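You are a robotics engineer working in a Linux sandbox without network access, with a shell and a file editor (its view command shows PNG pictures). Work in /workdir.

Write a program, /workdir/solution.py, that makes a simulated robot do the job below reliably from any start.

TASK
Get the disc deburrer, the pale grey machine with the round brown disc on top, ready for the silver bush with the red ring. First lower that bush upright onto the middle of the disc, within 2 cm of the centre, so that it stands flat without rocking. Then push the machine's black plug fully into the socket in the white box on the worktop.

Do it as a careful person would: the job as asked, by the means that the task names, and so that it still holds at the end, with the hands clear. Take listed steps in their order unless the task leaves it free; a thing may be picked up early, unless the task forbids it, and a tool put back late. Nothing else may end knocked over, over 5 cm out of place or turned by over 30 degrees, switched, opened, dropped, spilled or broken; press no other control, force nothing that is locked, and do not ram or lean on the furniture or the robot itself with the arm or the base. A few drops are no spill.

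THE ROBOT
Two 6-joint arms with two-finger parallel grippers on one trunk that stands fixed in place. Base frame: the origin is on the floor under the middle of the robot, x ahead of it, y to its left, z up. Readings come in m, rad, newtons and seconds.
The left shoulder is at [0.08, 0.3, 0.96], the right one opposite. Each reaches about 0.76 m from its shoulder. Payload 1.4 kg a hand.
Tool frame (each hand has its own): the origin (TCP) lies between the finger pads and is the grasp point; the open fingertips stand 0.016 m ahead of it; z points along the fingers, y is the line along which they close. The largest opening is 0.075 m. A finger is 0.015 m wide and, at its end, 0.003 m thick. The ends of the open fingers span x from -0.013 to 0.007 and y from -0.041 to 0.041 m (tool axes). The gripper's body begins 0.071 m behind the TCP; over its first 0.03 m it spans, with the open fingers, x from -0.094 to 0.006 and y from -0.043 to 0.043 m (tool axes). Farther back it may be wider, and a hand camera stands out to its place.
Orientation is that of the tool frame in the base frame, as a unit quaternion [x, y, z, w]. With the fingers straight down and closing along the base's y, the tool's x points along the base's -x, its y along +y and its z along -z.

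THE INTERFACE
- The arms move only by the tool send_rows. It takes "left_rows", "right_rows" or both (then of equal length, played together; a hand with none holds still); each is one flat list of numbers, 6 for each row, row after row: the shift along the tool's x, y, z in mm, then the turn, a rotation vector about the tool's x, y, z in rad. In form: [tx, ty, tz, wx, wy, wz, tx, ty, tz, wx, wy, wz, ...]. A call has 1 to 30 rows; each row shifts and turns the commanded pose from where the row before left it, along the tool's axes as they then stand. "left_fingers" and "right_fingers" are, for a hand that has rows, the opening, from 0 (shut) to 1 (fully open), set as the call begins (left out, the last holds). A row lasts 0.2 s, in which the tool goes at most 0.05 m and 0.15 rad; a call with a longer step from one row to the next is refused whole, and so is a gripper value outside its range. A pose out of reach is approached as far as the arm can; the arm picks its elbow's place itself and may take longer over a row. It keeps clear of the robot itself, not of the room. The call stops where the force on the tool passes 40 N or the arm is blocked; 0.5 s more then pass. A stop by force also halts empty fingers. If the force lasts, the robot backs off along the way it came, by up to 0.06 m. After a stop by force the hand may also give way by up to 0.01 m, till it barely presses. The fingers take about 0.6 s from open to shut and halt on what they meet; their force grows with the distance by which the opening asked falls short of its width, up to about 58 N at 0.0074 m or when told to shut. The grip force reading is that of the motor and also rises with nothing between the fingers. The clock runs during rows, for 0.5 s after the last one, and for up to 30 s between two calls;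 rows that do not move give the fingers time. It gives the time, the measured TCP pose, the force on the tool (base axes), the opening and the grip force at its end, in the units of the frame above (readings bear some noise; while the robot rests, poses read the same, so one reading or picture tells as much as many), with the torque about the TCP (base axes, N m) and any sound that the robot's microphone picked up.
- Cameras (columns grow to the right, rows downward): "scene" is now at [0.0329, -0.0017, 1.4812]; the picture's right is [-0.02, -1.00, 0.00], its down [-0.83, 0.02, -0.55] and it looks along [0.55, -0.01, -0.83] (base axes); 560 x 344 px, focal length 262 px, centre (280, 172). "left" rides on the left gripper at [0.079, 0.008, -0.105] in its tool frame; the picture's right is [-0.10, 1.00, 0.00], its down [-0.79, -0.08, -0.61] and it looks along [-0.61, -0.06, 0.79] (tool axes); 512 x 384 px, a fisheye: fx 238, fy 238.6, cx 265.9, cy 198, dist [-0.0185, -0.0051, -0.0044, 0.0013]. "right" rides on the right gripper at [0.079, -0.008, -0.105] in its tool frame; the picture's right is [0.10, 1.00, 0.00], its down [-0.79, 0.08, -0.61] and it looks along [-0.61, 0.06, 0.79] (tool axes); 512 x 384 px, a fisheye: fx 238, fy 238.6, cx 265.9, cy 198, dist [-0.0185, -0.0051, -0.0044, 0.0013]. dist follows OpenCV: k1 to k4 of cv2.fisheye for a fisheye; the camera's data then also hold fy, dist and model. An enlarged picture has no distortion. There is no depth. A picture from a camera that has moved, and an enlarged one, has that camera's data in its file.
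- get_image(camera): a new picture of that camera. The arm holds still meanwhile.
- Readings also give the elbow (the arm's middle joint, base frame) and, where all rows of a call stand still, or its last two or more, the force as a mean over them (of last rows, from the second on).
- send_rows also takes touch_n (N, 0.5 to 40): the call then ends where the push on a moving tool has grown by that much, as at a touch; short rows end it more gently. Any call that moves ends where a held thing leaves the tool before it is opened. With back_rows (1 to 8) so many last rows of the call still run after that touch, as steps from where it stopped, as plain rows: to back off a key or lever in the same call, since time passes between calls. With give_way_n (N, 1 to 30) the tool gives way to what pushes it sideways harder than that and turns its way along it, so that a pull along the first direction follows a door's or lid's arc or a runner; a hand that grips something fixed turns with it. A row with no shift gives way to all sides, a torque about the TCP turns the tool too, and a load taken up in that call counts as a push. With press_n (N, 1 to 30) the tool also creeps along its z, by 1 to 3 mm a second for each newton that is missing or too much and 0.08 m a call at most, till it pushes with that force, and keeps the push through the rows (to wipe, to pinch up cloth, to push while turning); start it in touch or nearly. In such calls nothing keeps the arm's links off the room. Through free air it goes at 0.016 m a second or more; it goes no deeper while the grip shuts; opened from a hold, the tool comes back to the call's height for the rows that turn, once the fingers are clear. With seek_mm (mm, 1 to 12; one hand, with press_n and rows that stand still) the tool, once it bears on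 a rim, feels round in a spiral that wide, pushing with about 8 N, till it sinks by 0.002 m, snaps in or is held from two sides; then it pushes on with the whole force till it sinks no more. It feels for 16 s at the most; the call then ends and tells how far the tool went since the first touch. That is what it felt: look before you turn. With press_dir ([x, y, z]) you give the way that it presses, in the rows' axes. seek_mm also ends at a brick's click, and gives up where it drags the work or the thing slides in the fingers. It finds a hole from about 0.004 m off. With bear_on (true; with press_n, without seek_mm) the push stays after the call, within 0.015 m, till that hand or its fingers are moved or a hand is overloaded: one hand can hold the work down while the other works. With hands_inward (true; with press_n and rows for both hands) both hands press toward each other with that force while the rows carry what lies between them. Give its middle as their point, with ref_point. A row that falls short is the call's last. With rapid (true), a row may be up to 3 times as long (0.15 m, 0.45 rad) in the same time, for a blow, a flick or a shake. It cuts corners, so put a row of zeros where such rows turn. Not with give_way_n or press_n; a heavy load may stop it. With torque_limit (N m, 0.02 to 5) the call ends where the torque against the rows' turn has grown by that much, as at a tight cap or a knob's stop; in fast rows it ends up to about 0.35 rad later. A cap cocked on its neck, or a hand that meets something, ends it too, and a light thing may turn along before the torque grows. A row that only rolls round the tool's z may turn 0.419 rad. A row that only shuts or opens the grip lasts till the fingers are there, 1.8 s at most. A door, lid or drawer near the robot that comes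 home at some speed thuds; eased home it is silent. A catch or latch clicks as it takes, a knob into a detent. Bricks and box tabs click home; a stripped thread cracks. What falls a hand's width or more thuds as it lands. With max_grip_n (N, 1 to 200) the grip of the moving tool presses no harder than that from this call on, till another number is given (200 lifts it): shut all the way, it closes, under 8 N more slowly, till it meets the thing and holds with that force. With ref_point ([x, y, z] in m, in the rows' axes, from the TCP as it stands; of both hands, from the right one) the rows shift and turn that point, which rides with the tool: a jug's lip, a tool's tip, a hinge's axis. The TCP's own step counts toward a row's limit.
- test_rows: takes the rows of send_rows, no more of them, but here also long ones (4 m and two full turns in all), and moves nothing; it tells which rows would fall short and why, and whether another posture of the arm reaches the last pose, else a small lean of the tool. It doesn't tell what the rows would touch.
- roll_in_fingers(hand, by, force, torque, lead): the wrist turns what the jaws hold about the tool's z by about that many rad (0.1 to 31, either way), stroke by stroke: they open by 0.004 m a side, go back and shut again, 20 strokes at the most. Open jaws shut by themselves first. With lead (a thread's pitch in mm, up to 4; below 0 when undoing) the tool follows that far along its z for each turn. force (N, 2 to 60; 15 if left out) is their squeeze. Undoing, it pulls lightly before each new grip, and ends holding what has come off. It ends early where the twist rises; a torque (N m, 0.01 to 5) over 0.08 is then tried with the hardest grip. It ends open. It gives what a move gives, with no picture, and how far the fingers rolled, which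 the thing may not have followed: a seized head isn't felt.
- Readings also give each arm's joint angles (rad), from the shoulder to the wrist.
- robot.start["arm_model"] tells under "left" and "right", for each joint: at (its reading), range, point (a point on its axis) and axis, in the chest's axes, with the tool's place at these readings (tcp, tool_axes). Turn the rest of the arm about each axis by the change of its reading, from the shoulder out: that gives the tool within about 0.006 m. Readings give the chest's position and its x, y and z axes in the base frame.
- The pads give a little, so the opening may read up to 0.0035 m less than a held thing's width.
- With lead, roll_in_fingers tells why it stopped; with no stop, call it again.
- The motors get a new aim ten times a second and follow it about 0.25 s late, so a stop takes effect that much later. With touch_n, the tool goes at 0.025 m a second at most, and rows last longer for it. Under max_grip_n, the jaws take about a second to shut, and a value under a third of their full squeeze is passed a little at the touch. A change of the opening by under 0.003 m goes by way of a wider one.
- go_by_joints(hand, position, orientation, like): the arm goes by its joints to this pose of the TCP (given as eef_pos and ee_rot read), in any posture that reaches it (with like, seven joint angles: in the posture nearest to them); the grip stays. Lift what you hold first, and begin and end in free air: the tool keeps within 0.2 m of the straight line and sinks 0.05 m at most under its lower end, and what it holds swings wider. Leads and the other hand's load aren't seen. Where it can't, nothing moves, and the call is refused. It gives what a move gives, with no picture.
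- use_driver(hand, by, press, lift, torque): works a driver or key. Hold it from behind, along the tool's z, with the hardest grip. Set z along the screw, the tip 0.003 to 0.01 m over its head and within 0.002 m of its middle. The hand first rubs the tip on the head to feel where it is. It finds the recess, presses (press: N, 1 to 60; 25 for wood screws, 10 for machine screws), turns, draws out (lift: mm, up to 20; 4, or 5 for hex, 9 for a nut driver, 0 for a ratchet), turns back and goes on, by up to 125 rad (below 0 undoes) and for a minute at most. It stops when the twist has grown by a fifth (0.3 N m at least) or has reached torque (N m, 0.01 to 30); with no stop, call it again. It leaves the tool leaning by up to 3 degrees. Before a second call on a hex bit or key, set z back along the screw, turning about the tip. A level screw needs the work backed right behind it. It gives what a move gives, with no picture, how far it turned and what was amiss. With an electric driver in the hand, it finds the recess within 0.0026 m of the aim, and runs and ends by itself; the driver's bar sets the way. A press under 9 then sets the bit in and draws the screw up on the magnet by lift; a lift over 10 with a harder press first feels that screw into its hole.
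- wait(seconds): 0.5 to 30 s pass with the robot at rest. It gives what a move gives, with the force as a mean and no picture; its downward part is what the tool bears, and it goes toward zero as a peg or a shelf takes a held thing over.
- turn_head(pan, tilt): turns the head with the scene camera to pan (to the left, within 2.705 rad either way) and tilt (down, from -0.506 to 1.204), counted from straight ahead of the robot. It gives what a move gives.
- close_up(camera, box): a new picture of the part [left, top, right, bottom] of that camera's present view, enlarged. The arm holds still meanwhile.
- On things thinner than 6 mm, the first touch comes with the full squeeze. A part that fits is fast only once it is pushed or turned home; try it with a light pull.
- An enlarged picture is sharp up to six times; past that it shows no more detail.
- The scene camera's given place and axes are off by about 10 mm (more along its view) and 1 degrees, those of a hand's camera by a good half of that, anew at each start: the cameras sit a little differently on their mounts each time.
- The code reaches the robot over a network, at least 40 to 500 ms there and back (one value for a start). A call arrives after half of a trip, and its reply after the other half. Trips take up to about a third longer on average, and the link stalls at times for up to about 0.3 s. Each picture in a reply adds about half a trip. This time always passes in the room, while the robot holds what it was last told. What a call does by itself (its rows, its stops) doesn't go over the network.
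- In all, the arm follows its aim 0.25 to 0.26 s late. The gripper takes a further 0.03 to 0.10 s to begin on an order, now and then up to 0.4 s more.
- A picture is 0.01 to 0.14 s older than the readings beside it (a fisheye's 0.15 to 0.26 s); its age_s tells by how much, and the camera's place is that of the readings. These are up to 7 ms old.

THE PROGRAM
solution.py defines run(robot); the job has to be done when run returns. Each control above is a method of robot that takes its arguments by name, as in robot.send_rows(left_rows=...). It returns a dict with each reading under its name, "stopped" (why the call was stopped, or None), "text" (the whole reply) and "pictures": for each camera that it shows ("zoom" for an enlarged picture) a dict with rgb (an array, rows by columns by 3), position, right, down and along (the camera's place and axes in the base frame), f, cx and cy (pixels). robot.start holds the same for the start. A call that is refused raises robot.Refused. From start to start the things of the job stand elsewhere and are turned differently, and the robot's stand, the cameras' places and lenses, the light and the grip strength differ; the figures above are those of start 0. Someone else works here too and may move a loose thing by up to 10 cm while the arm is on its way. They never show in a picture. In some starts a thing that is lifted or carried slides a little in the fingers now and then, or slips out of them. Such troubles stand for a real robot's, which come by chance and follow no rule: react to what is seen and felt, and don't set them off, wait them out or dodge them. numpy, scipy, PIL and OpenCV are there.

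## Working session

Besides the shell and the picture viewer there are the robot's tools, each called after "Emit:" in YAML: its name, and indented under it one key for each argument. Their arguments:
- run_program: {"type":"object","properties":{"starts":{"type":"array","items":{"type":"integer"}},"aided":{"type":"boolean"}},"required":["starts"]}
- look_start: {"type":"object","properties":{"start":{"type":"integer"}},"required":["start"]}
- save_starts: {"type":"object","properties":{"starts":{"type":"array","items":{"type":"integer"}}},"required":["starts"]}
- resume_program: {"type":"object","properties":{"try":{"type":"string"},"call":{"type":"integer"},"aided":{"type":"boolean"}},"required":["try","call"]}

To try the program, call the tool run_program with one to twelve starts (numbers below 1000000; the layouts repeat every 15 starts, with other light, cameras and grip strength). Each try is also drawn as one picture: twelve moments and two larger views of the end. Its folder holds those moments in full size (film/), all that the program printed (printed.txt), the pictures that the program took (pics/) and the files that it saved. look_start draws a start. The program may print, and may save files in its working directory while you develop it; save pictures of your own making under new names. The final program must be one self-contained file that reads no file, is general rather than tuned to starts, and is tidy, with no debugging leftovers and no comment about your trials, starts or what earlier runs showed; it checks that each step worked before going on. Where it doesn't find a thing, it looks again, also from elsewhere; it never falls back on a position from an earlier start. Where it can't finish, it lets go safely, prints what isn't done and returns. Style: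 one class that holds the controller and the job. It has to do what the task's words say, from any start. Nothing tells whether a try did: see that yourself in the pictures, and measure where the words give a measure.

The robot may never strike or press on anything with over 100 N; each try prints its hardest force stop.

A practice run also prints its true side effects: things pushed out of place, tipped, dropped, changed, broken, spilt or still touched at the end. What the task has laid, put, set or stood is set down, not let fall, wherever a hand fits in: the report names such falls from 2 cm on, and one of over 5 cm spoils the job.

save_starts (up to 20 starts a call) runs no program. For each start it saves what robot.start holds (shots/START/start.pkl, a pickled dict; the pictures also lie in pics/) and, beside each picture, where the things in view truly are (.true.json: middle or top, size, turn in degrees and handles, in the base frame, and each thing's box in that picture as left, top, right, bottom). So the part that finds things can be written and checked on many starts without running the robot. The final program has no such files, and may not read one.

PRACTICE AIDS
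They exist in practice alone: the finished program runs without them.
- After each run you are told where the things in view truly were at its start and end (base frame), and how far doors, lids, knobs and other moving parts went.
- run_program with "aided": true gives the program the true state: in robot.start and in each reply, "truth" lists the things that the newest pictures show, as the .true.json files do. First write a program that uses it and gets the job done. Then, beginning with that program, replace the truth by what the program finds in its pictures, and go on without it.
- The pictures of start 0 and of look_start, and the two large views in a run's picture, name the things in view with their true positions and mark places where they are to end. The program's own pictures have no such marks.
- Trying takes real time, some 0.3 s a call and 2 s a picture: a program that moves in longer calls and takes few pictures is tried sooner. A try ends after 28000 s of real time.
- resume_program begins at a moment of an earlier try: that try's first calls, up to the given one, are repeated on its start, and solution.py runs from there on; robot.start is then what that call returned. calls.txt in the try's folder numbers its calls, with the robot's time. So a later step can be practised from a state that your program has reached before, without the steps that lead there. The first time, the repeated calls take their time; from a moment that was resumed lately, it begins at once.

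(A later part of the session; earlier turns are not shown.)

Emit:
run_program:
  starts: [0,1,2,3,4,5,6,7,9,12,13,14]
  aided: true

```text
start 0: the program ran to its end; ended at 431 s after 152 calls; force stops 0; side effects: bush tipped; bush was dropped, not set down; red-ringed short bush was let fall 7 cm into its place; picture: runs/090_start0/film.png
truly, at the start (base frame, m): red-ringed short bush middle [0.512, 0.123, 0.899], turned 118.0 degrees; abrasive disc middle [0.597, 0.0, 0.961], turned to 0.0 degrees (shut 0.0, open 360.0); disc deburrer plug middle [0.632, -0.117, 0.891], turned -1.0 degrees; socket middle [0.557, -0.147, 0.898], turned 90.0 degrees; reject bin middle [0.64, 0.26, 0.915], turned 90.0 degrees; disc deburrer cord middle [0.642, -0.142, 0.889]; suction head middle [0.595, -0.53, 0.89], turned 90.0 degrees; vent button middle [0.595, -0.53, 0.922], slid to -0.0 (shut 0.0, open 0.003); machined bush middle [0.8, -0.142, 0.902], turned 90.0 degrees; finished part carrier middle [0.8, -0.11, 0.876], turned 90.0 degrees
truly, at the end (base frame, m): red-ringed short bush middle [0.621, 0.152, 0.888], turned -177.0 degrees; abrasive disc middle [0.597, 0.0, 0.961], turned to 0.0 degrees (shut 0.0, open 360.0); disc deburrer plug middle [0.632, -0.117, 0.891], turned -1.0 degrees; socket middle [0.557, -0.147, 0.898], turned 90.0 degrees; reject bin middle [0.642, 0.265, 0.915], turned 90.0 degrees; brass chip middle [0.657, 0.144, 0.871], turned -51.0 degrees; brass chip middle [0.673, 0.138, 0.871], turned -98.0 degrees; brass chip middle [0.693, 0.139, 0.871], turned 119.0 degrees; disc deburrer cord middle [0.642, -0.142, 0.889]; suction head middle [0.595, -0.53, 0.89], turned 90.0 degrees; vent button middle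 [0.595, -0.53, 0.922], slid to -0.0 (shut 0.0, open 0.003); parts scale middle [0.87, 0.09, 0.879], turned 90.0 degrees; finished part carrier middle [0.8, -0.11, 0.876], turned 90.0 degrees; machined bush middle [0.868, -0.077, 0.902], turned 90.0 degrees; machined bush middle [0.8, -0.142, 0.902], turned 90.0 degrees; machined bush middle [0.868, -0.142, 0.902], turned 90.0 degrees
truly, parts that move: abrasive disc turns from 0 (shut) to 360 (open) degrees: 0 at the start, 0 to 0 on the way, 0 at the end; vent button slides from 0 (shut) to 3 (open) mm: -0 at the start, -0 to -0 on the way, -0 at the end
dev time cap

start 1: the program ran to its end; ended at 432 s after 116 calls; force stops 0; side effects: bush tipped; bush was dropped, not set down; red-ringed short bush was let fall 10 cm into its place; picture: runs/090_start1/film.png
truly, at the start (base frame, m): red-ringed short bush middle [0.561, 0.149, 0.899], turned 23.0 degrees; abrasive disc middle [0.647, 0.0, 0.961], turned to 0.0 degrees (shut 0.0, open 360.0); disc deburrer plug middle [0.68, -0.16, 0.891], turned -9.0 degrees; socket middle [0.607, -0.147, 0.898], turned 90.0 degrees; reject bin middle [0.69, 0.26, 0.915], turned 90.0 degrees; disc deburrer cord middle [0.689, -0.145, 0.889]; suction head middle [0.645, -0.53, 0.89], turned 90.0 degrees; vent button middle [0.645, -0.53, 0.922], slid to -0.0 (shut 0.0, open 0.003)
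truly, at the end (base frame, m): red-ringed short bush middle [0.794, 0.117, 0.887], turned 180.0 degrees; abrasive disc middle [0.647, 0.0, 0.961], turned to 0.0 degrees (shut 0.0, open 360.0); disc deburrer plug middle [0.68, -0.16, 0.891], turned -9.0 degrees; socket middle [0.607, -0.147, 0.898], turned 90.0 degrees; brass chip middle [0.742, 0.149, 0.871], turned 119.0 degrees; brass chip middle [0.723, 0.138, 0.871], turned -98.0 degrees; reject bin middle [0.691, 0.269, 0.915], turned 93.0 degrees; parts scale middle [0.921, 0.09, 0.879], turned 90.0 degrees; lid middle [0.93, 0.27, 0.933], turned 90.0 degrees; machined bush middle [0.918, -0.077, 0.902], turned 90.0 degrees; finished part carrier middle [0.85, -0.11, 0.876], turned 90.0 degrees; machined bush middle [0.85, -0.142, 0.902], turned 90.0 degrees; disc deburrer cord middle [0.689, -0.145, 0.889]; suction head middle [0.645, -0.53, 0.89], turned 90.0 degrees; vent button middle [0.645, -0.53, 0.922], slid to -0.0 (shut 0.0, open 0.003); machined bush middle [0.918, -0.142, 0.902], turned 90.0 degrees
truly, parts that move: abrasive disc turns from 0 (shut) to 360 (open) degrees: 0 at the start, 0 to 0 on the way, 0 at the end; vent button slides from 0 (shut) to 3 (open) mm: -0 at the start, -0 to -0 on the way, -0 at the end
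dev time cap

start 2: the program ran to its end; ended at 172 s after 88 calls; force stops 0; side effects: none; picture: runs/090_start2/film.png
truly, at the start (base frame, m): red-ringed short bush middle [0.558, 0.12, 0.899], turned -127.0 degrees; abrasive disc middle [0.597, 0.0, 0.961], turned to 0.0 degrees (shut 0.0, open 360.0); disc deburrer plug middle [0.666, -0.14, 0.891], turned 35.0 degrees; socket middle [0.557, -0.147, 0.898], turned 90.0 degrees; reject bin middle [0.64, 0.26, 0.915], turned 90.0 degrees; suction head middle [0.595, -0.53, 0.89], turned 90.0 degrees; vent button middle [0.595, -0.53, 0.922], slid to -0.0 (shut 0.0, open 0.003); disc deburrer cord middle [0.667, -0.144, 0.888]; machined bush middle [0.8, -0.142, 0.902], turned 90.0 degrees; finished part carrier middle [0.8, -0.11, 0.876], turned 90.0 degrees
truly, at the end (base frame, m): red-ringed short bush middle [0.588, 0.003, 0.995], turned -91.0 degrees; abrasive disc middle [0.597, 0.0, 0.961], turned to 0.0 degrees (shut 0.0, open 360.0); disc deburrer plug middle [0.666, -0.14, 0.891], turned 35.0 degrees; socket middle [0.557, -0.147, 0.898], turned 90.0 degrees; reject bin middle [0.642, 0.265, 0.915], turned 89.0 degrees; suction head middle [0.595, -0.53, 0.89], turned 90.0 degrees; vent button middle [0.595, -0.53, 0.922], slid to -0.0 (shut 0.0, open 0.003); disc deburrer cord middle [0.667, -0.144, 0.888]; machined bush middle [0.8, -0.142, 0.902], turned 90.0 degrees; finished part carrier middle [0.8, -0.11, 0.876], turned 90.0 degrees
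truly, parts that move: abrasive disc turns from 0 (shut) to 360 (open) degrees: 0 at the start, 0 to 0 on the way, 0 at the end; vent button slides from 0 (shut) to 3 (open) mm: -0 at the start, -0 to -0 on the way, -0 at the end; parts scale tare button slides from 0 (shut) to 2 (open) mm: -0 at the start, -0 to -0 on the way, -0 at the end
stands

start 3: the program ran to its end; ended at 441 s after 162 calls; force stops 0; side effects: bush tipped; bush on the floor; picture: runs/090_start3/film.png
truly, at the start (base frame, m): red-ringed short bush middle [0.515, 0.207, 0.899], turned -164.0 degrees; abrasive disc middle [0.597, 0.05, 0.961], turned to 0.0 degrees (shut 0.0, open 360.0); disc deburrer plug middle [0.651, -0.085, 0.891], turned 25.0 degrees; socket middle [0.557, -0.097, 0.898], turned 90.0 degrees; reject bin middle [0.64, 0.31, 0.915], turned 90.0 degrees; suction head middle [0.595, -0.48, 0.89], turned 90.0 degrees; vent button middle [0.595, -0.48, 0.922], slid to -0.0 (shut 0.0, open 0.003); disc deburrer cord middle [0.653, -0.094, 0.887]; black nest plate middle [0.499, -0.687, 0.8], turned 90.0 degrees
truly, at the end (base frame, m): red-ringed short bush middle [0.536, 0.189, 0.018], turned 90.0 degrees; abrasive disc middle [0.597, 0.05, 0.961], turned to 0.0 degrees (shut 0.0, open 360.0); disc deburrer plug middle [0.651, -0.085, 0.891], turned 25.0 degrees; socket middle [0.557, -0.097, 0.898], turned 90.0 degrees; suction head middle [0.595, -0.48, 0.89], turned 90.0 degrees; vent button middle [0.595, -0.48, 0.922], slid to -0.0 (shut 0.0, open 0.003); disc deburrer cord middle [0.653, -0.094, 0.887]; reject bin middle [0.64, 0.311, 0.915], turned 89.0 degrees; black nest plate middle [0.499, -0.687, 0.8], turned 90.0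 degrees
truly, parts that move: abrasive disc turns from 0 (shut) to 360 (open) degrees: 0 at the start, 0 to 0 on the way, 0 at the end; vent button slides from 0 (shut) to 3 (open) mm: -0 at the start, -0 to -0 on the way, -0 at the end
What the left hand held has slipped out.
the bush is not to be seen

start 4: the program ran to its end; ended at 430 s after 149 calls; force stops 0; side effects: bush tipped; bush was dropped, not set down; red-ringed short bush was let fall 9 cm into its place; picture: runs/090_start4/film.png
truly, at the start (base frame, m): red-ringed short bush middle [0.515, 0.197, 0.899], turned 65.0 degrees; abrasive disc middle [0.597, 0.05, 0.961], turned to 0.0 degrees (shut 0.0, open 360.0); disc deburrer plug middle [0.646, -0.088, 0.891], turned 89.0 degrees; socket middle [0.557, -0.097, 0.898], turned 90.0 degrees; reject bin middle [0.64, 0.31, 0.915], turned 90.0 degrees; suction head middle [0.595, -0.48, 0.89], turned 90.0 degrees; vent button middle [0.595, -0.48, 0.922], slid to -0.0 (shut 0.0, open 0.003); disc deburrer cord middle [0.66, -0.081, 0.886]; black nest plate middle [0.499, -0.687, 0.8], turned 90.0 degrees
truly, at the end (base frame, m): red-ringed short bush middle [0.604, 0.202, 0.887], turned 8.0 degrees; abrasive disc middle [0.597, 0.05, 0.961], turned to 0.0 degrees (shut 0.0, open 360.0); disc deburrer plug middle [0.646, -0.088, 0.891], turned 89.0 degrees; socket middle [0.557, -0.097, 0.898], turned 90.0 degrees; reject bin middle [0.64, 0.31, 0.915], turned 90.0 degrees; suction head middle [0.595, -0.48, 0.89], turned 90.0 degrees; vent button middle [0.595, -0.48, 0.922], slid to -0.0 (shut 0.0, open 0.003); lid middle [0.88, 0.32, 0.933], turned 90.0 degrees; parts scale middle [0.87, 0.14,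 0.879], turned 90.0 degrees; disc deburrer cord middle [0.66, -0.081, 0.886]; finished part carrier middle [0.8, -0.06, 0.876], turned 90.0 degrees; machined bush middle [0.868, -0.027, 0.902], turned 90.0 degrees; machined bush middle [0.8, -0.092, 0.902], turned 90.0 degrees; black nest plate middle [0.499, -0.687, 0.8], turned 90.0 degrees; machined bush middle [0.868, -0.092, 0.902], turned 90.0 degrees
truly, parts that move: abrasive disc turns from 0 (shut) to 360 (open) degrees: 0 at the start, 0 to 0 on the way, 0 at the end; vent button slides from 0 (shut) to 3 (open) mm: -0 at the start, -0 to -0 on the way, -0 at the end; parts scale tare button slides from 0 (shut) to 2 (open) mm: -0 at the start, -0 to -0 on the way, -0 at the end
dev time cap

start 5: the program ran to its end; ended at 438 s after 147 calls; force stops 0; side effects: bush tipped; bush was dropped, not set down; red-ringed short bush was let fall 9 cm into its place; picture: runs/090_start5/film.png
truly, at the start (base frame, m): red-ringed short bush middle [0.561, 0.119, 0.899], turned -80.0 degrees; abrasive disc middle [0.647, 0.0, 0.961], turned to 0.0 degrees (shut 0.0, open 360.0); disc deburrer plug middle [0.688, -0.166, 0.891], turned -129.0 degrees; socket middle [0.607, -0.147, 0.898], turned 90.0 degrees; reject bin middle [0.69, 0.26, 0.915], turned 90.0 degrees; disc deburrer cord middle [0.665, -0.113, 0.901]; suction head middle [0.645, -0.53, 0.89], turned 90.0 degrees; vent button middle [0.645, -0.53, 0.922], slid to -0.0 (shut 0.0, open 0.003)
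truly, at the end (base frame, m): red-ringed short bush middle [0.716, 0.154, 0.887], turned -4.0 degrees; abrasive disc middle [0.647, 0.0, 0.961], turned to 0.0 degrees (shut 0.0, open 360.0); disc deburrer plug middle [0.688, -0.166, 0.891], turned -129.0 degrees; socket middle [0.607, -0.147, 0.898], turned 90.0 degrees; reject bin middle [0.688, 0.266, 0.915], turned 87.0 degrees; parts scale middle [0.92, 0.09, 0.879], turned 90.0 degrees; sample tin middle [0.93, 0.27, 0.9], turned 90.0 degrees; disc deburrer cord middle [0.665, -0.113, 0.901]; suction head middle [0.645, -0.53, 0.89], turned 90.0 degrees; vent button middle [0.645, -0.53, 0.922], slid to -0.0 (shut 0.0, open 0.003); finished part carrier middle [0.85, -0.11, 0.876], turned 90.0 degrees; machined bush middle [0.918, -0.077, 0.902], turned 90.0 degrees; machined bush middle [0.85, -0.142, 0.902], turned 90.0 degrees; machined bush middle [0.918, -0.142, 0.902], turned 90.0 degrees
truly, parts that move: abrasive disc turns from 0 (shut) to 360 (open) degrees: 0 at the start, 0 to 0 on the way, 0 at the end; vent button slides from 0 (shut) to 3 (open) mm: -0 at the start, -0 to -0 on the way, -0 at the end; deburrer power button slides from 0 (shut) to 3 (open) mm: -0 at the start, -0 to -0 on the way, -0 at the end
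dev time cap

start 6: the program ran to its end; ended at 121 s after 56 calls; force stops 0; side effects: bush tipped; chip tipped; bush was dropped, not set down; red-ringed short bush was let fall 10 cm into its place; picture: runs/090_start6/film.png
truly, at the start (base frame, m): red-ringed short bush middle [0.577, 0.139, 0.899], turned 96.0 degrees; abrasive disc middle [0.597, 0.0, 0.961], turned to 0.0 degrees (shut 0.0, open 360.0); disc deburrer plug middle [0.652, -0.14, 0.891], turned 154.0 degrees; socket middle [0.557, -0.147, 0.898], turned 90.0 degrees; reject bin middle [0.64, 0.26, 0.915], turned 90.0 degrees; suction head middle [0.595, -0.53, 0.89], turned 90.0 degrees; vent button middle [0.595, -0.53, 0.922], slid to -0.0 (shut 0.0, open 0.003); disc deburrer cord middle [0.656, -0.115, 0.887]; machined bush middle [0.8, -0.142, 0.902], turned 90.0 degrees; finished part carrier middle [0.8, -0.11, 0.876], turned 90.0 degrees
truly, at the end (base frame, m): red-ringed short bush middle [0.702, 0.091, 0.888], turned 49.0 degrees; abrasive disc middle [0.597, 0.0, 0.961], turned to 0.0 degrees (shut 0.0, open 360.0); disc deburrer plug middle [0.652, -0.14, 0.891], turned 154.0 degrees; socket middle [0.557, -0.147, 0.898], turned 90.0 degrees; suction head middle [0.595, -0.53, 0.89], turned 90.0 degrees; vent button middle [0.595, -0.53, 0.922], slid to -0.0 (shut 0.0, open 0.003); disc deburrer cord middle [0.656, -0.115, 0.887]; reject bin middle [0.64, 0.26, 0.915], turned 90.0 degrees; machined bush middle [0.8, -0.142, 0.902], turned 90.0 degrees; finished part carrier middle [0.8, -0.11, 0.876], turned 90.0 degrees
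truly, parts that move: abrasive disc turns from 0 (shut) to 360 (open) degrees: 0 at the start, 0 to 0 on the way, 0 at the end; vent button slides from 0 (shut) to 3 (open) mm: -0 at the start, -0 to -0 on the way, -0 at the end
the bush is not to be seen

start 7: the program ran to its end; ended at 188 s after 91 calls; force stops 0; side effects: chip tipped; picture: runs/090_start7/film.png
truly, at the start (base frame, m): red-ringed short bush middle [0.556, 0.136, 0.899], turned 160.0 degrees; abrasive disc middle [0.597, 0.0, 0.961], turned to 0.0 degrees (shut 0.0, open 360.0); disc deburrer plug middle [0.629, -0.163, 0.891], turned 12.0 degrees; socket middle [0.557, -0.147, 0.898], turned 90.0 degrees; reject bin middle [0.64, 0.26, 0.915], turned 90.0 degrees; suction head middle [0.595, -0.53, 0.89], turned 90.0 degrees; vent button middle [0.595, -0.53, 0.922], slid to -0.0 (shut 0.0, open 0.003); machined bush middle [0.8, -0.142, 0.902], turned 90.0 degrees; finished part carrier middle [0.8, -0.11, 0.876], turned 90.0 degrees
truly, at the end (base frame, m): red-ringed short bush middle [0.591, 0.001, 0.995], turned 171.0 degrees; abrasive disc middle [0.597, 0.0, 0.961], turned to -0.0 degrees (shut 0.0, open 360.0); disc deburrer plug middle [0.629, -0.163, 0.891], turned 12.0 degrees; socket middle [0.557, -0.147, 0.898], turned 90.0 degrees; disc deburrer cord middle [0.645, -0.154, 0.886]; reject bin middle [0.64, 0.26, 0.915], turned 90.0 degrees; suction head middle [0.595, -0.53, 0.89], turned 90.0 degrees; vent button middle [0.595, -0.53, 0.922], slid to -0.0 (shut 0.0, open 0.003); machined bush middle [0.8, -0.142, 0.902], turned 90.0 degrees; finished part carrier middle [0.8, -0.11, 0.876], turned 90.0 degrees
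truly, parts that move: abrasive disc turns from 0 (shut) to 360 (open) degrees: 0 at the start, -0.1 to 0 on the way, -0 at the end; vent button slides from 0 (shut) to 3 (open) mm: -0 at the start, -0 to -0 on the way, -0 at the end; parts scale tare button slides from 0 (shut) to 2 (open) mm: -0 at the start, -0 to -0 on the way, -0 at the end
stands

start 9: the program ran to its end; ended at 445 s after 140 calls; force stops 0; side effects: bush tipped; bush on the floor; chip was pushed out of place; chip was pushed out of place; bush was dropped, not set down; red-ringed short bush was let fall 82 cm into its place; picture: runs/090_start9/film.png
truly, at the start (base frame, m): red-ringed short bush middle [0.541, 0.029, 0.899], turned 176.0 degrees; abrasive disc middle [0.597, -0.1, 0.961], turned to 0.0 degrees (shut 0.0, open 360.0); disc deburrer plug middle [0.66, -0.245, 0.891], turned -27.0 degrees; socket middle [0.557, -0.247, 0.898], turned 90.0 degrees; disc deburrer cord middle [0.649, -0.238, 0.887]; reject bin middle [0.64, 0.16, 0.915], turned 90.0 degrees; suction head middle [0.595, -0.63, 0.89], turned 90.0 degrees; vent button middle [0.595, -0.63, 0.922], slid to -0.0 (shut 0.0, open 0.003); machined bush middle [0.8, -0.242, 0.902], turned 90.0 degrees; finished part carrier middle [0.8, -0.21, 0.876], turned 90.0 degrees
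truly, at the end (base frame, m): red-ringed short bush middle [0.378, 0.045, 0.018], turned 90.0 degrees; abrasive disc middle [0.597, -0.1, 0.961], turned to 0.0 degrees (shut 0.0, open 360.0); disc deburrer plug middle [0.66, -0.245, 0.891], turned -27.0 degrees; socket middle [0.557, -0.247, 0.898], turned 90.0 degrees; disc deburrer cord middle [0.649, -0.238, 0.887]; reject bin middle [0.64, 0.169, 0.915], turned 89.0 degrees; suction head middle [0.595, -0.63, 0.89], turned 90.0 degrees; vent button middle [0.595, -0.63, 0.922], slid to -0.0 (shut 0.0, open 0.003); machined bush middle [0.8, -0.242, 0.902], turned 90.0 degrees; finished part carrier middle [0.8, -0.21, 0.876], turned 90.0 degrees
truly, parts that move: abrasive disc turns from 0 (shut) to 360 (open) degrees: 0 at the start, 0 to 0 on the way, 0 at the end; vent button slides from 0 (shut) to 3 (open) mm: -0 at the start, -0 to -0 on the way, -0 at the end
dev time cap

start 12: the program ran to its end; ended at 165 s after 88 calls; force stops 0; side effects: none; picture: runs/090_start12/film.png
truly, at the start (base frame, m): red-ringed short bush middle [0.524, 0.12, 0.899], turned -163.0 degrees; abrasive disc middle [0.597, 0.0, 0.961], turned to 0.0 degrees (shut 0.0, open 360.0); disc deburrer plug middle [0.671, -0.136, 0.891], turned 96.0 degrees; socket middle [0.557, -0.147, 0.898], turned 90.0 degrees; reject bin middle [0.64, 0.26, 0.915], turned 90.0 degrees; suction head middle [0.595, -0.53, 0.89], turned 90.0 degrees; vent button middle [0.595, -0.53, 0.922], slid to -0.0 (shut 0.0, open 0.003); machined bush middle [0.8, -0.142, 0.902], turned 90.0 degrees; finished part carrier middle [0.8, -0.11, 0.876], turned 90.0 degrees
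truly, at the end (base frame, m): red-ringed short bush middle [0.596, 0.001, 0.995], turned -101.0 degrees; abrasive disc middle [0.597, 0.0, 0.961], turned to 0.0 degrees (shut 0.0, open 360.0); disc deburrer plug middle [0.671, -0.136, 0.891], turned 96.0 degrees; socket middle [0.557, -0.147, 0.898], turned 90.0 degrees; reject bin middle [0.64, 0.26, 0.915], turned 90.0 degrees; suction head middle [0.595, -0.53, 0.89], turned 90.0 degrees; vent button middle [0.595, -0.53, 0.922], slid to -0.0 (shut 0.0, open 0.003); disc deburrer cord middle [0.682, -0.124, 0.888]; machined bush middle [0.8, -0.142, 0.902], turned 90.0 degrees; finished part carrier middle [0.8, -0.11, 0.876], turned 90.0 degrees
truly, parts that move: abrasive disc turns from 0 (shut) to 360 (open) degrees: 0 at the start, 0 to 0 on the way, 0 at the end; vent button slides from 0 (shut) to 3 (open) mm: -0 at the start, -0 to -0 on the way, -0 at the end; parts scale tare button slides from 0 (shut) to 2 (open) mm: -0 at the start, -0 to -0 on the way, -0 at the end
stands

start 13: the program ran to its end; ended at 214 s after 109 calls; force stops 0; side effects: none; picture: runs/090_start13/film.png
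truly, at the start (base frame, m): red-ringed short bush middle [0.568, 0.098, 0.899], turned 152.0 degrees; abrasive disc middle [0.647, -0.05, 0.961], turned to 0.0 degrees (shut 0.0, open 360.0); disc deburrer plug middle [0.713, -0.201, 0.891], turned 3.0 degrees; socket middle [0.607, -0.197, 0.898], turned 90.0 degrees; reject bin middle [0.69, 0.21, 0.915], turned 90.0 degrees; suction head middle [0.645, -0.58, 0.89], turned 90.0 degrees; vent button middle [0.645, -0.58, 0.922], slid to -0.0 (shut 0.0, open 0.003)
truly, at the end (base frame, m): red-ringed short bush middle [0.65, -0.054, 0.995], turned -176.0 degrees; abrasive disc middle [0.647, -0.05, 0.961], turned to -0.0 degrees (shut 0.0, open 360.0); disc deburrer plug middle [0.713, -0.201, 0.891], turned 3.0 degrees; socket middle [0.607, -0.197, 0.898], turned 90.0 degrees; reject bin middle [0.69, 0.21, 0.915], turned 90.0 degrees; disc deburrer cord middle [0.709, -0.199, 0.887]; suction head middle [0.645, -0.58, 0.89], turned 90.0 degrees; vent button middle [0.645, -0.58, 0.922], slid to -0.0 (shut 0.0, open 0.003)
truly, parts that move: abrasive disc turns from 0 (shut) to 360 (open) degrees: 0 at the start, 0 to 0 on the way, -0 at the end; vent button slides from 0 (shut) to 3 (open) mm: -0 at the start, -0 to -0 on the way, -0 at the end; parts scale tare button slides from 0 (shut) to 2 (open) mm: -0 at the start, -0 to -0 on the way, -0 at the end
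What the left hand held has slipped out.
What the left hand held has slipped out.
stands

start 14: the program ran to its end; ended at 345 s after 163 calls; force stops 0; side effects: bush tipped; bush on the floor; picture: runs/090_start14/film.png
truly, at the start (base frame, m): red-ringed short bush middle [0.5, 0.163, 0.899], turned 71.0 degrees; abrasive disc middle [0.547, 0.0, 0.961], turned to 0.0 degrees (shut 0.0, open 360.0); disc deburrer plug middle [0.594, -0.179, 0.891], turned -77.0 degrees; socket middle [0.507, -0.147, 0.898], turned 90.0 degrees; disc deburrer cord middle [0.583, -0.143, 0.89]; suction head middle [0.545, -0.53, 0.89], turned 90.0 degrees; vent button middle [0.545, -0.53, 0.922], slid to -0.0 (shut 0.0, open 0.003); reject bin middle [0.59, 0.26, 0.915], turned 90.0 degrees; machined bush middle [0.75, -0.142, 0.902], turned 90.0 degrees; finished part carrier middle [0.75, -0.11, 0.876], turned 90.0 degrees; square cover plate middle [0.826, -0.31, 0.871], turned 86.0 degrees; square cover plate middle [0.828, -0.415, 0.871], turned 91.0 degrees; black nest plate middle [0.449, -0.737, 0.8], turned 90.0 degrees; machined bush middle [0.818, -0.142, 0.902], turned 90.0 degrees
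truly, at the end (base frame, m): red-ringed short bush middle [0.214, 0.157, 0.018], turned 60.0 degrees; abrasive disc middle [0.547, 0.0, 0.961], turned to 0.0 degrees (shut 0.0, open 360.0); disc deburrer plug middle [0.594, -0.179, 0.891], turned -77.0 degrees; socket middle [0.507, -0.147, 0.898], turned 90.0 degrees; disc deburrer cord middle [0.583, -0.143, 0.89]; suction head middle [0.545, -0.53, 0.89], turned 90.0 degrees; vent button middle [0.545, -0.53, 0.922], slid to -0.0 (shut 0.0, open 0.003); machined bush middle [0.75, -0.142, 0.902], turned 90.0 degrees; reject bin middle [0.593, 0.279, 0.915], turned 87.0 degrees; finished part carrier middle [0.75, -0.11, 0.876], turned 90.0 degrees; square cover plate middle [0.826, -0.31, 0.871], turned 86.0 degrees; square cover plate middle [0.828, -0.415, 0.871], turned 91.0 degrees; black nest plate middle [0.449, -0.737, 0.8], turned 90.0 degrees; machined bush middle [0.818, -0.142, 0.902], turned 90.0 degrees
truly, parts that move: abrasive disc turns from 0 (shut) to 360 (open) degrees: 0 at the start, 0 to 0 on the way, 0 at the end; vent button slides from 0 (shut) to 3 (open) mm: -0 at the start, -0 to -0 on the way, -0 at the end
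the bush is not to be seen
```

```bash
cd /workdir/runs; for s in 0 1 3 4 5 6 9 14; do echo "== $s"; grep '^\*' 090_start$s/lines.txt | sed -n '/STAGED/,$p' | cut -c1-170; done
```

```text
== 0
* 40  71.5 STAGED 1
* 44  77.2 bush from head [ 22.5 183.6 -81.5] TRUE [ 24. 152.  18.] yaw -177.0 tilt 90
* 44  77.2 plan righting 4.96 [0, 0, -98, -12, 10, 10]
* 50 101.8 failed 0.0517 TRUE [ 24. 152.  18.] yaw -177.0 tilt 90
* 57 119.4 bush from head [ 22.3 183.5 -81.3] TRUE [ 24. 152.  18.] yaw -177.0 tilt 90
* 57 119.4 plan righting 4.92 [0, 0, -98, -12, 10, 10]
* 63 144.8 failed 0.0517 TRUE [ 24. 152.  18.] yaw -177.0 tilt 90
* 70 162.1 bush from head [ 22.6 183.6 -81.4] TRUE [ 24. 152.  18.] yaw -177.0 tilt 90
* 70 162.1 plan righting 5.72 [0, 0, -75, 12, 15, 10]
* 76 186.6 failed 0.0517 TRUE [ 24. 152.  18.] yaw -177.0 tilt 90
* 83 203.4 bush from head [ 22.6 183.6 -81.5] TRUE [ 24. 152.  18.] yaw -177.0 tilt 90
* 83 203.4 plan righting 5.51 [0, 0, -111, -24, 10, 10]
* 88 227.1 failed 0.0547 TRUE [ 24. 152.  18.] yaw -177.0 tilt 90
* 95 243.9 bush from head [ 22.6 183.6 -81.5] TRUE [ 24. 152.  18.] yaw -177.0 tilt 90
* 95 243.9 plan righting 5.63 [0, 0, -99, -12, 5, 20]
*101 268.8 failed 0.0517 TRUE [ 24. 152.  18.] yaw -177.0 tilt 90
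*108 286.4 bush from head [ 22.5 183.6 -81.5] TRUE [ 24. 152.  18.] yaw -177.0 tilt 90
*108 286.4 plan righting 5.94 [0, 0, -68, 18, 15, 10]
*114 309.3 failed 0.0538 TRUE [ 24. 152.  18.] yaw -177.0 tilt 90
*121 325.9 bush from head [ 22.3 183.5 -81.3] TRUE [ 24. 152.  18.] yaw -177.0 tilt 90
*121 325.9 plan righting 5.45 [0, 0, -110, -24, 10, 10]
*126 348.1 failed 0.0547 TRUE [ 24. 152.  18.] yaw -177.0 tilt 90
*133 364.9 bush from head [ 22.5 183.6 -81.5] TRUE [ 24. 152.  18.] yaw -177.0 tilt 90
*133 364.9 plan righting 5.16 [0, 0, -92, -6, 10, 10]
*138 387.4 failed 0.0499 TRUE [ 24. 152.  18.] yaw -177.0 tilt 90
*145 403.8 bush from head [ 22.6 183.6 -81.5] TRUE [ 24. 152.  18.] yaw -177.0 tilt 90
*145 403.8 plan righting 5.93 [0, 0, -68, 18, 15, 10]
*150 425.8 failed 0.0538 TRUE [ 24. 152.  18.] yaw -177.0 tilt 90
*152 431.3 GAVE UP dev time cap
== 1
* 41  84.4 STAGED -1
* 46  95.1 bush from head [148.3 163.4 -80.2] TRUE [142. 133.  18.] yaw 179.0 tilt 90
* 46  95.1 plan righting 56.98 [0, 0, -127, -36, 0, 20]
* 55 158.2 failed 0.0588 TRUE [145. 133.  17.] yaw 179.0 tilt 90
* 62 177.9 bush from head [148.5 163.7 -80.4] TRUE [142. 134.  17.] yaw 179.0 tilt 90
* 62 177.9 plan righting 57.17 [0, 0, -128, -36, 0, 20]
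* 78 252.2 failed 0.0591 TRUE [147. 118.  17.] yaw 180.0 tilt 90
* 85 272.6 bush from head [153.  147.  -80.1] TRUE [147. 117.  17.] yaw 180.0 tilt 90
* 85 272.6 plan righting 66.01 [0, 0, -128, -36, 0, 20]
* 96 339.3 failed 0.0591 TRUE [147. 117.  17.] yaw 180.0 tilt 90
*103 359.2 bush from head [152.9 146.8 -80.1] TRUE [147. 117.  17.] yaw 180.0 tilt 90
*103 359.2 plan righting 65.9 [0, 0, -128, -36, 0, 20]
*114 424.1 failed 0.0591 TRUE [147. 117.  17.] yaw 180.0 tilt 90
*116 431.5 GAVE UP dev time cap
== 3
* 37  65.8 STAGED 1
* 41  70.7 bush from head [-24.2 140.7 -80.7] TRUE [ -8. 162.  18.] yaw 139.0 tilt 90
* 41  70.7 plan righting 3.27 [0, 0, 34, -12, 35, 0]
* 60 118.6 bush width 34.4 TRUE [ -7. 159.  17.] yaw 126.0 tilt 90
* 60 118.6 upright 125 lean 85
* 64 127.5 drawn in 0.0341 TRUE [-54. 135.  18.] yaw 91.0 tilt 90
* 64 127.5 failed 0.0341 TRUE [-54. 135.  18.] yaw 91.0 tilt 90
* 70 139.1 bush from head [-79.7 142.2 -81.1] TRUE [-54. 141.  18.] yaw 91.0 tilt 90
* 70 139.1 plan righting 0.99 [0, 0, 0, 0, 5, 0]
* 74 161.6 failed 0.048 TRUE [-54. 141.  18.] yaw 91.0 tilt 90
* 81 177.3 bush from head [-79.8 142.1 -81. ] TRUE [-54. 141.  18.] yaw 91.0 tilt 90
* 81 177.3 plan righting 0.99 [0, 0, 0, 0, 5, 0]
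* 85 200.8 failed 0.048 TRUE [-54. 141.  18.] yaw 91.0 tilt 90
* 92 215.8 bush from head [-79.8 142.  -81.1] TRUE [-54. 141.  18.] yaw 91.0 tilt 90
* 92 215.8 plan righting 1.72 [0, 0, -12, -12, 5, -10]
* 96 238.8 failed 0.0521 TRUE [-54. 141.  18.] yaw 91.0 tilt 90
*103 254.0 bush from head [-79.8 142.1 -81.1] TRUE [-54. 141.  18.] yaw 91.0 tilt 90
*103 254.0 plan righting 2.28 [1, 0, 0, 0, 10, 0]
*129 309.0 bush width 24.8 TRUE [-53. 140.  19.] yaw 91.0 tilt 90
*129 309.0 upright 101 lean 85
*132 317.9 drawn in 0.0248 TRUE [-74. 136.  30.] yaw 92.0 tilt 89
*136 328.9 turned 0.0248 TRUE [-79. 138.  43.] yaw 122.0 tilt 18
*141 336.0 failed 0.0248 TRUE [-84. 140.  33.] yaw 122.0 tilt 20
*142 337.8 SEND left True None ['heard: thud, thud']
*162 432.0 GAVE UP the bush is not to be seen
== 4
* 36  70.6 STAGED -1
* 41  80.7 bush from head [  5.2 180.4 -80.4] TRUE [  7. 152.  17.] yaw 8.0 tilt 90
* 41  80.7 plan righting 3.11 [0, 0, -101, -18, 10, 10]
* 47 106.1 failed 0.0539 TRUE [  7. 152.  17.] yaw 8.0 tilt 90
* 54 123.6 bush from head [  5.6 180.5 -80.8] TRUE [  7. 152.  17.] yaw 8.0 tilt 90
* 54 123.6 plan righting 3.31 [0, 0, -77, 6, 15, 10]
* 60 147.5 failed 0.0499 TRUE [  7. 152.  17.] yaw 8.0 tilt 90
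* 67 164.5 bush from head [  5.7 180.5 -80.8] TRUE [  7. 152.  17.] yaw 8.0 tilt 90
* 67 164.5 plan righting 3.16 [0, 0, -101, -18, 10, 10]
* 73 187.8 failed 0.0539 TRUE [  7. 152.  17.] yaw 8.0 tilt 90
* 80 204.4 bush from head [  5.2 180.4 -80.4] TRUE [  7. 152.  17.] yaw 8.0 tilt 90
* 80 204.4 plan righting 3.17 [0, 0, -77, 6, 15, 10]
* 86 229.3 failed 0.0499 TRUE [  7. 152.  17.] yaw 8.0 tilt 90
* 93 245.3 bush from head [  5.2 180.4 -80.4] TRUE [  7. 152.  17.] yaw 8.0 tilt 90
* 93 245.3 plan righting 3.04 [0, 0, -101, -18, 10, 10]
* 99 270.1 failed 0.0539 TRUE [  7. 152.  17.] yaw 8.0 tilt 90
*106 287.8 bush from head [  5.6 180.5 -80.8] TRUE [  7. 152.  17.] yaw 8.0 tilt 90
*106 287.8 plan righting 3.42 [0, 0, -71, 12, 15, 10]
*112 311.6 failed 0.0518 TRUE [  7. 152.  17.] yaw 8.0 tilt 90
*119 328.6 bush from head [  5.6 180.5 -80.8] TRUE [  7. 152.  17.] yaw 8.0 tilt 90
*119 328.6 plan righting 3.14 [0, 0, -101, -18, 10, 10]
*125 351.8 failed 0.0539 TRUE [  7. 152.  17.] yaw 8.0 tilt 90
*132 369.2 bush from head [  5.1 180.4 -80.4] TRUE [  7. 152.  17.] yaw 8.0 tilt 90
*132 369.2 plan righting 3.44 [0, 0, -71, 12, 15, 10]
*140 394.7 failed 0.0518 TRUE [  7. 152.  17.] yaw 8.0 tilt 90
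*147 411.2 bush from head [  5.5 180.5 -80.8] TRUE [  7. 152.  17.] yaw 8.0 tilt 90
*147 411.2 plan righting 3.58 [0, 0, -107, -24, 10, 10]
*149 430.2 GAVE UP dev time cap
== 5
* 39  78.2 STAGED 1
* 44  88.7 bush from head [ 70.4 184.4 -79.5] TRUE [ 69. 154.  17.] yaw -4.0 tilt 90
* 44  88.7 plan righting 17.81 [0, 0, -106, -12, 5, 20]
* 49 112.2 failed 0.0519 TRUE [ 69. 154.  17.] yaw -4.0 tilt 90
* 56 128.7 bush from head [ 70.5 184.4 -79.6] TRUE [ 69. 154.  17.] yaw -4.0 tilt 90
* 56 128.7 plan righting 17.93 [0, 0, -106, -12, 5, 20]
* 61 152.7 failed 0.0519 TRUE [ 69. 154.  17.] yaw -4.0 tilt 90
* 68 169.7 bush from head [ 70.5 184.4 -79.6] TRUE [ 69. 154.  17.] yaw -4.0 tilt 90
* 68 169.7 plan righting 18.07 [0, 0, -100, -6, 5, 20]
* 74 194.1 failed 0.0499 TRUE [ 69. 154.  17.] yaw -4.0 tilt 90
* 81 210.9 bush from head [ 70.4 184.4 -79.6] TRUE [ 69. 154.  17.] yaw -4.0 tilt 90
* 81 210.9 plan righting 18.25 [0, 0, -112, -18, 5, 20]
* 86 235.3 failed 0.0528 TRUE [ 69. 154.  17.] yaw -4.0 tilt 90
* 93 252.1 bush from head [ 70.5 184.4 -79.5] TRUE [ 69. 154.  17.] yaw -4.0 tilt 90
* 93 252.1 plan righting 18.33 [0, 0, -94, 0, 10, 20]
* 99 277.1 failed 0.048 TRUE [ 69. 154.  17.] yaw -4.0 tilt 90
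*106 294.1 bush from head [ 71.1 183.6 -79.8] TRUE [ 69. 154.  17.] yaw -4.0 tilt 90
*106 294.1 plan righting 17.7 [0, 0, -114, -18, 5, 20]
*112 319.5 failed 0.0528 TRUE [ 69. 154.  17.] yaw -4.0 tilt 90
*119 336.3 bush from head [ 70.4 184.4 -79.4] TRUE [ 69. 154.  17.] yaw -4.0 tilt 90
*119 336.3 plan righting 18.2 [0, 0, -94, 0, 10, 20]
*125 359.0 failed 0.048 TRUE [ 69. 154.  17.] yaw -4.0 tilt 90
*132 375.9 bush from head [ 70.4 184.4 -79.4] TRUE [ 69. 154.  17.] yaw -4.0 tilt 90
*132 375.9 plan righting 17.97 [0, 0, -112, -18, 5, 20]
*138 401.0 failed 0.0539 TRUE [ 69. 154.  17.] yaw -4.0 tilt 90
*145 418.9 bush from head [ 71.2 183.6 -79.9] TRUE [ 69. 154.  17.] yaw -4.0 tilt 90
*145 418.9 plan righting 17.83 [0, 0, -114, -18, 5, 20]
*147 438.1 GAVE UP dev time cap
== 6
* 37  73.3 STAGED 1
* 56 110.5 GAVE UP the bush is not to be seen
== 9
* 37  62.9 STAGED -1
* 42  72.6 bush from head [ 48.2 164.3 -79.7] TRUE [ 77. 154.  17.] yaw 69.0 tilt 90
* 42  72.6 plan righting 6.07 [0, 0, 12, 36, 50, 0]
* 61 147.3 bush width 47.2 TRUE [ 78. 152.  17.] yaw 70.0 tilt 90
* 61 147.3 failed 0.0472 TRUE [ 78. 152.  17.] yaw 70.0 tilt 90
* 68 164.7 bush from head [ 48.5 161.9 -79.1] TRUE [ 78. 152.  17.] yaw 70.0 tilt 90
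* 68 164.7 plan righting 4.89 [0, 0, -2, 18, 50, 10]
* 86 238.7 bush width 34.2 TRUE [ 81. 155.  17.] yaw 89.0 tilt 90
* 86 238.7 upright 140 lean 94
* 91 252.0 drawn in 0.0342 TRUE [-62. 141.  17.] yaw 89.0 tilt 90
* 91 252.0 failed 0.0342 TRUE [-62. 141.  17.] yaw 89.0 tilt 90
* 97 263.1 bush from head [-91.1 144.6 -80. ] TRUE [-62. 144.  18.] yaw 89.0 tilt 90
* 97 263.1 plan righting 1.56 [0, 0, -7, -6, 20, 0]
*113 332.1 bush width 34.3 TRUE [-62. 144.  17.] yaw 86.0 tilt 90
*113 332.1 upright 110 lean 94
*116 338.5 drawn in 0.0343 TRUE [-76. 142.  24.] yaw 92.0 tilt 90
*121 351.4 turned 0.0342 TRUE [-84. 146.  41.] yaw 143.0 tilt 15
*125 356.1 failed 0.0342 TRUE [-85. 146.  33.] yaw 143.0 tilt 17
*127 361.5 SEND left True None ['heard: thud']
*140 439.9 GAVE UP dev time cap
== 14
* 36  64.7 STAGED -1
* 41  75.2 bush from head [ 20.7 175.7 -80.7] TRUE [ 32. 147.  18.] yaw 38.0 tilt 90
* 41  75.2 plan righting 3.53 [0, 0, -75, -18, 15, 10]
* 46  96.0 failed 0.0536 TRUE [ 32. 147.  18.] yaw 38.0 tilt 90
* 54 110.7 bush from head [ 17.9 175.1 -78.8] TRUE [ 32. 147.  18.] yaw 38.0 tilt 90
* 54 110.7 plan righting 4.92 [0, 0, -15, 36, 20, 10]
* 74 155.2 bush width 47.5 TRUE [ 38. 149.  17.] yaw 39.0 tilt 90
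* 74 155.2 failed 0.0475 TRUE [ 38. 149.  17.] yaw 39.0 tilt 90
* 81 172.8 bush from head [ 23.6 176.7 -79.5] TRUE [ 38. 149.  17.] yaw 40.0 tilt 90
* 81 172.8 plan righting 4.79 [0, 0, -20, 30, 20, 10]
* 99 210.4 bush width 46.4 TRUE [ 39. 152.  17.] yaw 40.0 tilt 91
* 99 210.4 failed 0.0464 TRUE [ 39. 152.  17.] yaw 40.0 tilt 91
*106 228.2 bush from head [ 26.4 183.7 -79. ] TRUE [ 41. 156.  18.] yaw 39.0 tilt 90
*106 228.2 plan righting 3.12 [0, 0, -56, -6, 15, 10]
*128 275.6 bush width 33.8 TRUE [ 42. 157.  17.] yaw 35.0 tilt 90
*128 275.6 upright 110 lean 88
*132 289.1 drawn in 0.0338 TRUE [-72. 138.  27.] yaw 91.0 tilt 90
*137 299.3 turned 0.0338 TRUE [-85. 142.  45.] yaw 99.0 tilt 21
*142 305.2 failed 0.0338 TRUE [-89. 143.  33.] yaw 98.0 tilt 23
*143 306.8 SEND left True None ['heard: thud']
*163 338.9 GAVE UP the bush is not to be seen
```

```bash
cd /workdir/runs; for s in 2 7 12 13; do echo "== $s"; grep '^\*' 090_start$s/lines.txt | sed -n '/STAGED/,$p' | cut -c1-170; done
```

```text
== 2
* 37  61.3 STAGED 1
* 41  65.9 bush from head [ 52.3 149.7 -96.4] TRUE [ 55. 151.  29.] yaw -73.0 tilt 0
* 41  65.9 plan bush 1.07 [0.025, 10.0, 50.0, 0.0]
* 59 104.4 bush width 33.7 TRUE [ 56. 151.  29.] yaw -73.0 tilt 0
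* 62 112.9 in hand [-3.1 -0.7 -4.2 -0.5  4.4 -0.1] 0.0337 TRUE [ 59. 150. 166.] yaw -71.0 tilt 4
* 68 121.7 in hand [ 2.4 -0.6 -3.7 -1.  -4.2 -0. ] 0.0337 TRUE [ -2.  -7. 146.] yaw -90.0 tilt 3
* 76 144.0 low TRUE [ -1.  -1. 129.] yaw -90.0 tilt 1
* 82 151.1 down [-5.7  3.6 -0.1  1.   1.5 -0.3] TRUE [ -7.   2. 126.] yaw -91.0 tilt 3
* 88 164.2 bush from head [-7.3  2.7 -0.7] TRUE [ -9.   3. 125.] yaw -91.0 tilt 0
== 7
* 40  71.9 STAGED -1
* 45  82.8 bush from head [ 53.9 155.5 -97.6] TRUE [ 54. 154.  29.] yaw -180.0 tilt 3
* 45  82.8 plan bush 0.84 [0.025, 15.0, 55.0, 0.0]
* 62 120.8 bush width 34.3 TRUE [ 55. 154.  30.] yaw -180.0 tilt 3
* 65 128.1 in hand [-3.3  1.  -1.8  0.5  5.3 -0. ] 0.0343 TRUE [ 61. 152. 163.] yaw -179.0 tilt 6
* 71 137.2 in hand [ 3.4 -0.1  0.6 -0.1 -5.3  0.1] 0.034 TRUE [ -1.  -3. 148.] yaw 171.0 tilt 5
* 78 156.9 low TRUE [  0.  -2. 129.] yaw 171.0 tilt 1
* 84 165.1 down [-4.9  3.4 -0.4  1.1  1.7  0.2] TRUE [ -5.   1. 125.] yaw 171.0 tilt 1
* 91 179.6 bush from head [-4.7  1.5 -0.4] TRUE [ -6.   1. 125.] yaw 171.0 tilt 0
== 12
* 42  77.9 STAGED -1
* 47  88.5 bush from head [ 81.  114.4 -98.4] TRUE [ 76. 115.  29.] yaw -101.0 tilt 0
* 47  88.5 plan bush 2.24 [0.05, -25.0, 65.0, 0.0]
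* 63 119.9 bush width 25.1 TRUE [ 76. 115.  29.] yaw -101.0 tilt 0
* 66 125.7 in hand [-0.2  0.7 -0.1  1.3  0.2  0.1] 0.0251 TRUE [ 85. 113. 155.] yaw -101.0 tilt 3
* 72 133.7 in hand [-0.2 -0.6  0.2  0.1  0.3  0. ] 0.0251 TRUE [ -7.  -6. 145.] yaw -101.0 tilt 1
* 78 147.3 low TRUE [ -2.   0. 131.] yaw -101.0 tilt 0
* 82 153.1 down [-0.9  1.1 -0.4  0.7  0.7  0.2] TRUE [ -1.   1. 125.] yaw -101.0 tilt 0
* 88 162.1 bush from head [-0.6  1.  -0.1] TRUE [ -1.   1. 125.] yaw -101.0 tilt 0
== 13
* 36  67.8 STAGED -1
* 41  77.8 bush from head [-65.8 127.9 -96.5] TRUE [-63. 131.  29.] yaw 153.0 tilt 0
* 41  77.8 plan bush 0.51 [0.025, -35.0, 65.0, 0.0]
* 57 109.2 bush width 34.0 TRUE [-62. 131.  29.] yaw 153.0 tilt 0
* 60 117.3 SEND left False stopped in row 17 (left hand): the held thing left the tool; the commanded pose is no []
* 60 117.3 drawn in 0.0 TRUE [-28. 135.  29.] yaw -171.0 tilt 0
* 60 117.3 failed 0.0 TRUE [-28. 135.  29.] yaw -171.0 tilt 0
* 66 126.4 bush from head [-31.7 132.2 -96.7] TRUE [-28. 135.  29.] yaw -171.0 tilt 0
* 66 126.4 plan bush 0.71 [0.025, -15.0, 65.0, 0.0]
* 83 156.8 bush width 33.8 TRUE [-28. 136.  29.] yaw -170.0 tilt 0
* 86 161.9 in hand [-3.5  1.5 -0.2  1.2  3.   0. ] 0.0338 TRUE [-23. 134. 153.] yaw -170.0 tilt 2
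* 92 174.8 in hand [-0.5 -0.4  0.3  0.8  1.7 -0.1] 0.0338 TRUE [  1.  -2. 179.] yaw -175.0 tilt 2
* 99 192.6 low TRUE [  2.  -3. 135.] yaw -176.0 tilt 5
*103 198.6 down [-2.  -0.2 -0.8  0.1  0.6 -0.1] TRUE [  1.  -3. 126.] yaw -176.0 tilt 4
*109 209.0 bush from head [ 3.9 -3.8 -0.5] TRUE [  3.  -4. 125.] yaw -176.0 tilt 0
```

```bash
cd /workdir/runs; ls 090_start9 090_start9/film; sed -n '/ 113 /,$p' 090_start9/lines.txt | head -5; awk '$1+0>=113 || /^\*1[12]/' 090_start9/lines.txt | head -40 | cut -c1-200; sed -n 113,130p 090_start9/calls.txt | cut -c1-260; grep -n "^BARREL\|^BUSH\|^NECK" ../dev/p?.py; sed -n '/^def bush_poses/,/^def find_plug/p' ../dev/p2.py | head -70
```

```text
090_start9:
calls.txt
film
film.png
lines.txt
log.pkl
pics
printed.txt
solution.py

090_start9/film:
00_0s.png
01_15s.png
02_36s.png
03_48s.png
04_70s.png
05_123s.png
06_149s.png
07_209s.png
08_248s.png
09_305s.png
10_365s.png
11_445s.png
*113 332.1 bush width 34.3 TRUE [-62. 144.  17.] yaw 86.0 tilt 90
*113 332.1 upright 110 lean 94
 116 338.5 settle left 4.3 0 [ 3.6 -1.4 -1.7 -0.7 -0.2  0. ] lead [ 2.  -1.7 14.1 -0.4 -1.8  0.1]
*116 338.5 drawn in 0.0343 TRUE [-76. 142.  24.] yaw 92.0 tilt 90
 121 351.4 settle left 1.3 2 [-0.7  0.6  0.9  0.3 -0.1 -0.2] lead [ 0.4 -1.8  4.3 -0.6 -0.7 -0.4]
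*121 351.4 turned 0.0342 TRUE [-84. 146.  41.] yaw 143.0 tilt 15
*125 356.1 failed 0.0342 TRUE [-85. 146.  33.] yaw 143.0 tilt 17
*127 361.5 SEND left True None ['heard: thud']
 130 366.6 bearings left True 0.77 1.00 [-0.2  0.1  0.1  0.  -0.  -0.1]
 136 439.9 bearings left True 0.74 1.00 [ 1.5  6.4  2.7 -0.4  0.2  0.1]
113 332.1 s send_rows
114 333.8 s send_rows
115 334.8 s send_rows
116 338.5 s send_rows
117 344.3 s send_rows
118 346.7 s send_rows
119 348.9 s send_rows
120 350.4 s send_rows
121 351.4 s send_rows
122 352.6 s send_rows
123 353.8 s send_rows
124 355.1 s send_rows
125 356.1 s send_rows
126 357.7 s send_rows
127 361.5 s send_rows
128 364.7 s send_rows
129 366.6 s wait
130 366.7 s close_up
../dev/p2.py:13:BUSH_HEIGHT, BARREL, NECK = 0.057, 0.0175, 0.013
../dev/p2.py:15:BUSH_WEIGHT = 3.0                               # N
def bush_poses(cam, places, lying):
    """The bush standing or lying on these places, as far as nothing hides them."""
    for screen in cam["screens"]:
        places = places[~shades(screen, at(cam["pose"]), places + BARREL * Z)]
    if not lying:
        return pose(places)
    return placed(places, pose(BARREL * Z, about(Z, np.arange(0, 360, 15)) @ about(Y, 90)) @ pose(-0.025 * Z))


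def ringed(cam, poses):
    """How much redder a bush at these poses would be on its ring than above and below it."""
    toward = apply(inv(poses), at(cam["pose"]))
    around = about(Z, heading(toward)[:, None] + (-45, -20, 0, 20, 45)) @ X * NECK
    below, ring, above = [project(cam, apply(poses, around + h * Z)) for h in (RING - 0.006, RING, RING + 0.006)]
    red = sample(cam["red"], ring)
    return np.minimum(red - sample(cam["red"], below), red - sample(cam["red"], above)).mean(1) * within(cam, ring).all(1)


def find_bush(cam, poses, sigma):
    """The likeliest of these poses of the bush."""
    if len(poses) and unit(apply(inv(poses[len(poses) // 2]), at(cam["pose"])))[2] > -0.6:     # its ring is in view
        band = in_parts(lambda part: ringed(cam, part), poses)
        poses = poses[band > max(0.06, 0.5 * band.max())]
    guesses = likeliest(cam, bush_outline, poses, 4) if len(poses) else []
    return max((fit([cam], bush_outline, P, sigma, 0.004) for P in guesses), key=merit, default=NOTHING)


def find_bin(cam, table, R, height=0.09):
    """A box, turned like R, round the largest red thing on the worktop."""
    for pixels in blobs(cam["red"] > 0.3):
        ends = [on_level(cam, pixels, z) @ R for z in (table, table + height)]
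        low, high = np.max([e.min(0) for e in ends], 0)[:2], np.min([e.max(0) for e in ends], 0)[:2]
        if (high - low > 0.05).all():
            return [(pose(np.r_[(R @ np.r_[low + high, 0])[:2] / 2, table + height / 2], R), np.r_[high - low, height] / 2)]
    return []


def plug_body(eye, n=5):
    """The silhouette, and the edges between the lighter top and the sides."""
    inner, rim = PLUG - ROUNDING, block(eye, 0 * Z, PLUG, ROUNDING, n, EITHER)
    above = (eye[..., 2] - PLUG[2]) / norm(eye, axis=-1)
    rim[..., 10] *= np.where((rim[..., 8] > 0.7) & (np.abs(above[..., None] - 0.1) < 0.2), 0.5, 1)
    parts = [rim]
    for side, along in ((X, Y), (-X, Y), (Y, X), (-Y, X)):
        middle = inner * (side + Z) + ROUNDING * (np.sin(0.5) * side + np.cos(0.5) * Z)
        shown = ((eye - middle) @ side > 0.25 * norm(eye, axis=-1)) & (above > 0)
        points = np.linspace(middle - inner * along, middle + inner * along, n) + 0 * eye[..., None, :]
        parts.append(outline(points, along, side - Z, BRIGHT, 0.6 * shown[..., None]))
    return joined(*parts)


def plug_outline(eye):
    body = plug_body(eye, 16)
    body[..., 10] *= ~shades(cuboid(pose(STUB + 0.005 * Y), (0.005, 0.009, 0.005)), eye, body[..., :3])
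    pins = [rod(eye, x * X - 0.013 * Z, x * X - 0.028 * Z, 0.0024, 9, EITHER) for x in (-0.0095, 0.0095)]
    rest = joined(rod(eye, STUB + 0.011 * Y, STUB, 0.0053, 7, EITHER), circle(STUB, 0.0053, 12, EITHER, Y), *pins)
    rest[..., 10] *= ~shades(cuboid(np.eye(4), PLUG), eye, rest[..., :3])
    return joined(body, rest)


def leanings(least, most):
    """Turns about level axes, within this range of degrees."""
    steps = np.arange(-6, 7) * 16
    turns = grid(steps, steps, [0])
    return turn(np.radians(turns[(least <= norm(turns, axis=1)) & (norm(turns, axis=1) <= most)]))


def resting(places, R):
    """Poses of the plug, turned by each R, with its lowest point at each place's height."""
    ends = np.vstack([grid((-0.0095, 0.0095), [0], [-PINS]), grid((-0.018, 0.018), (-0.02, 0.02), (-0.012, 0.012))])
```

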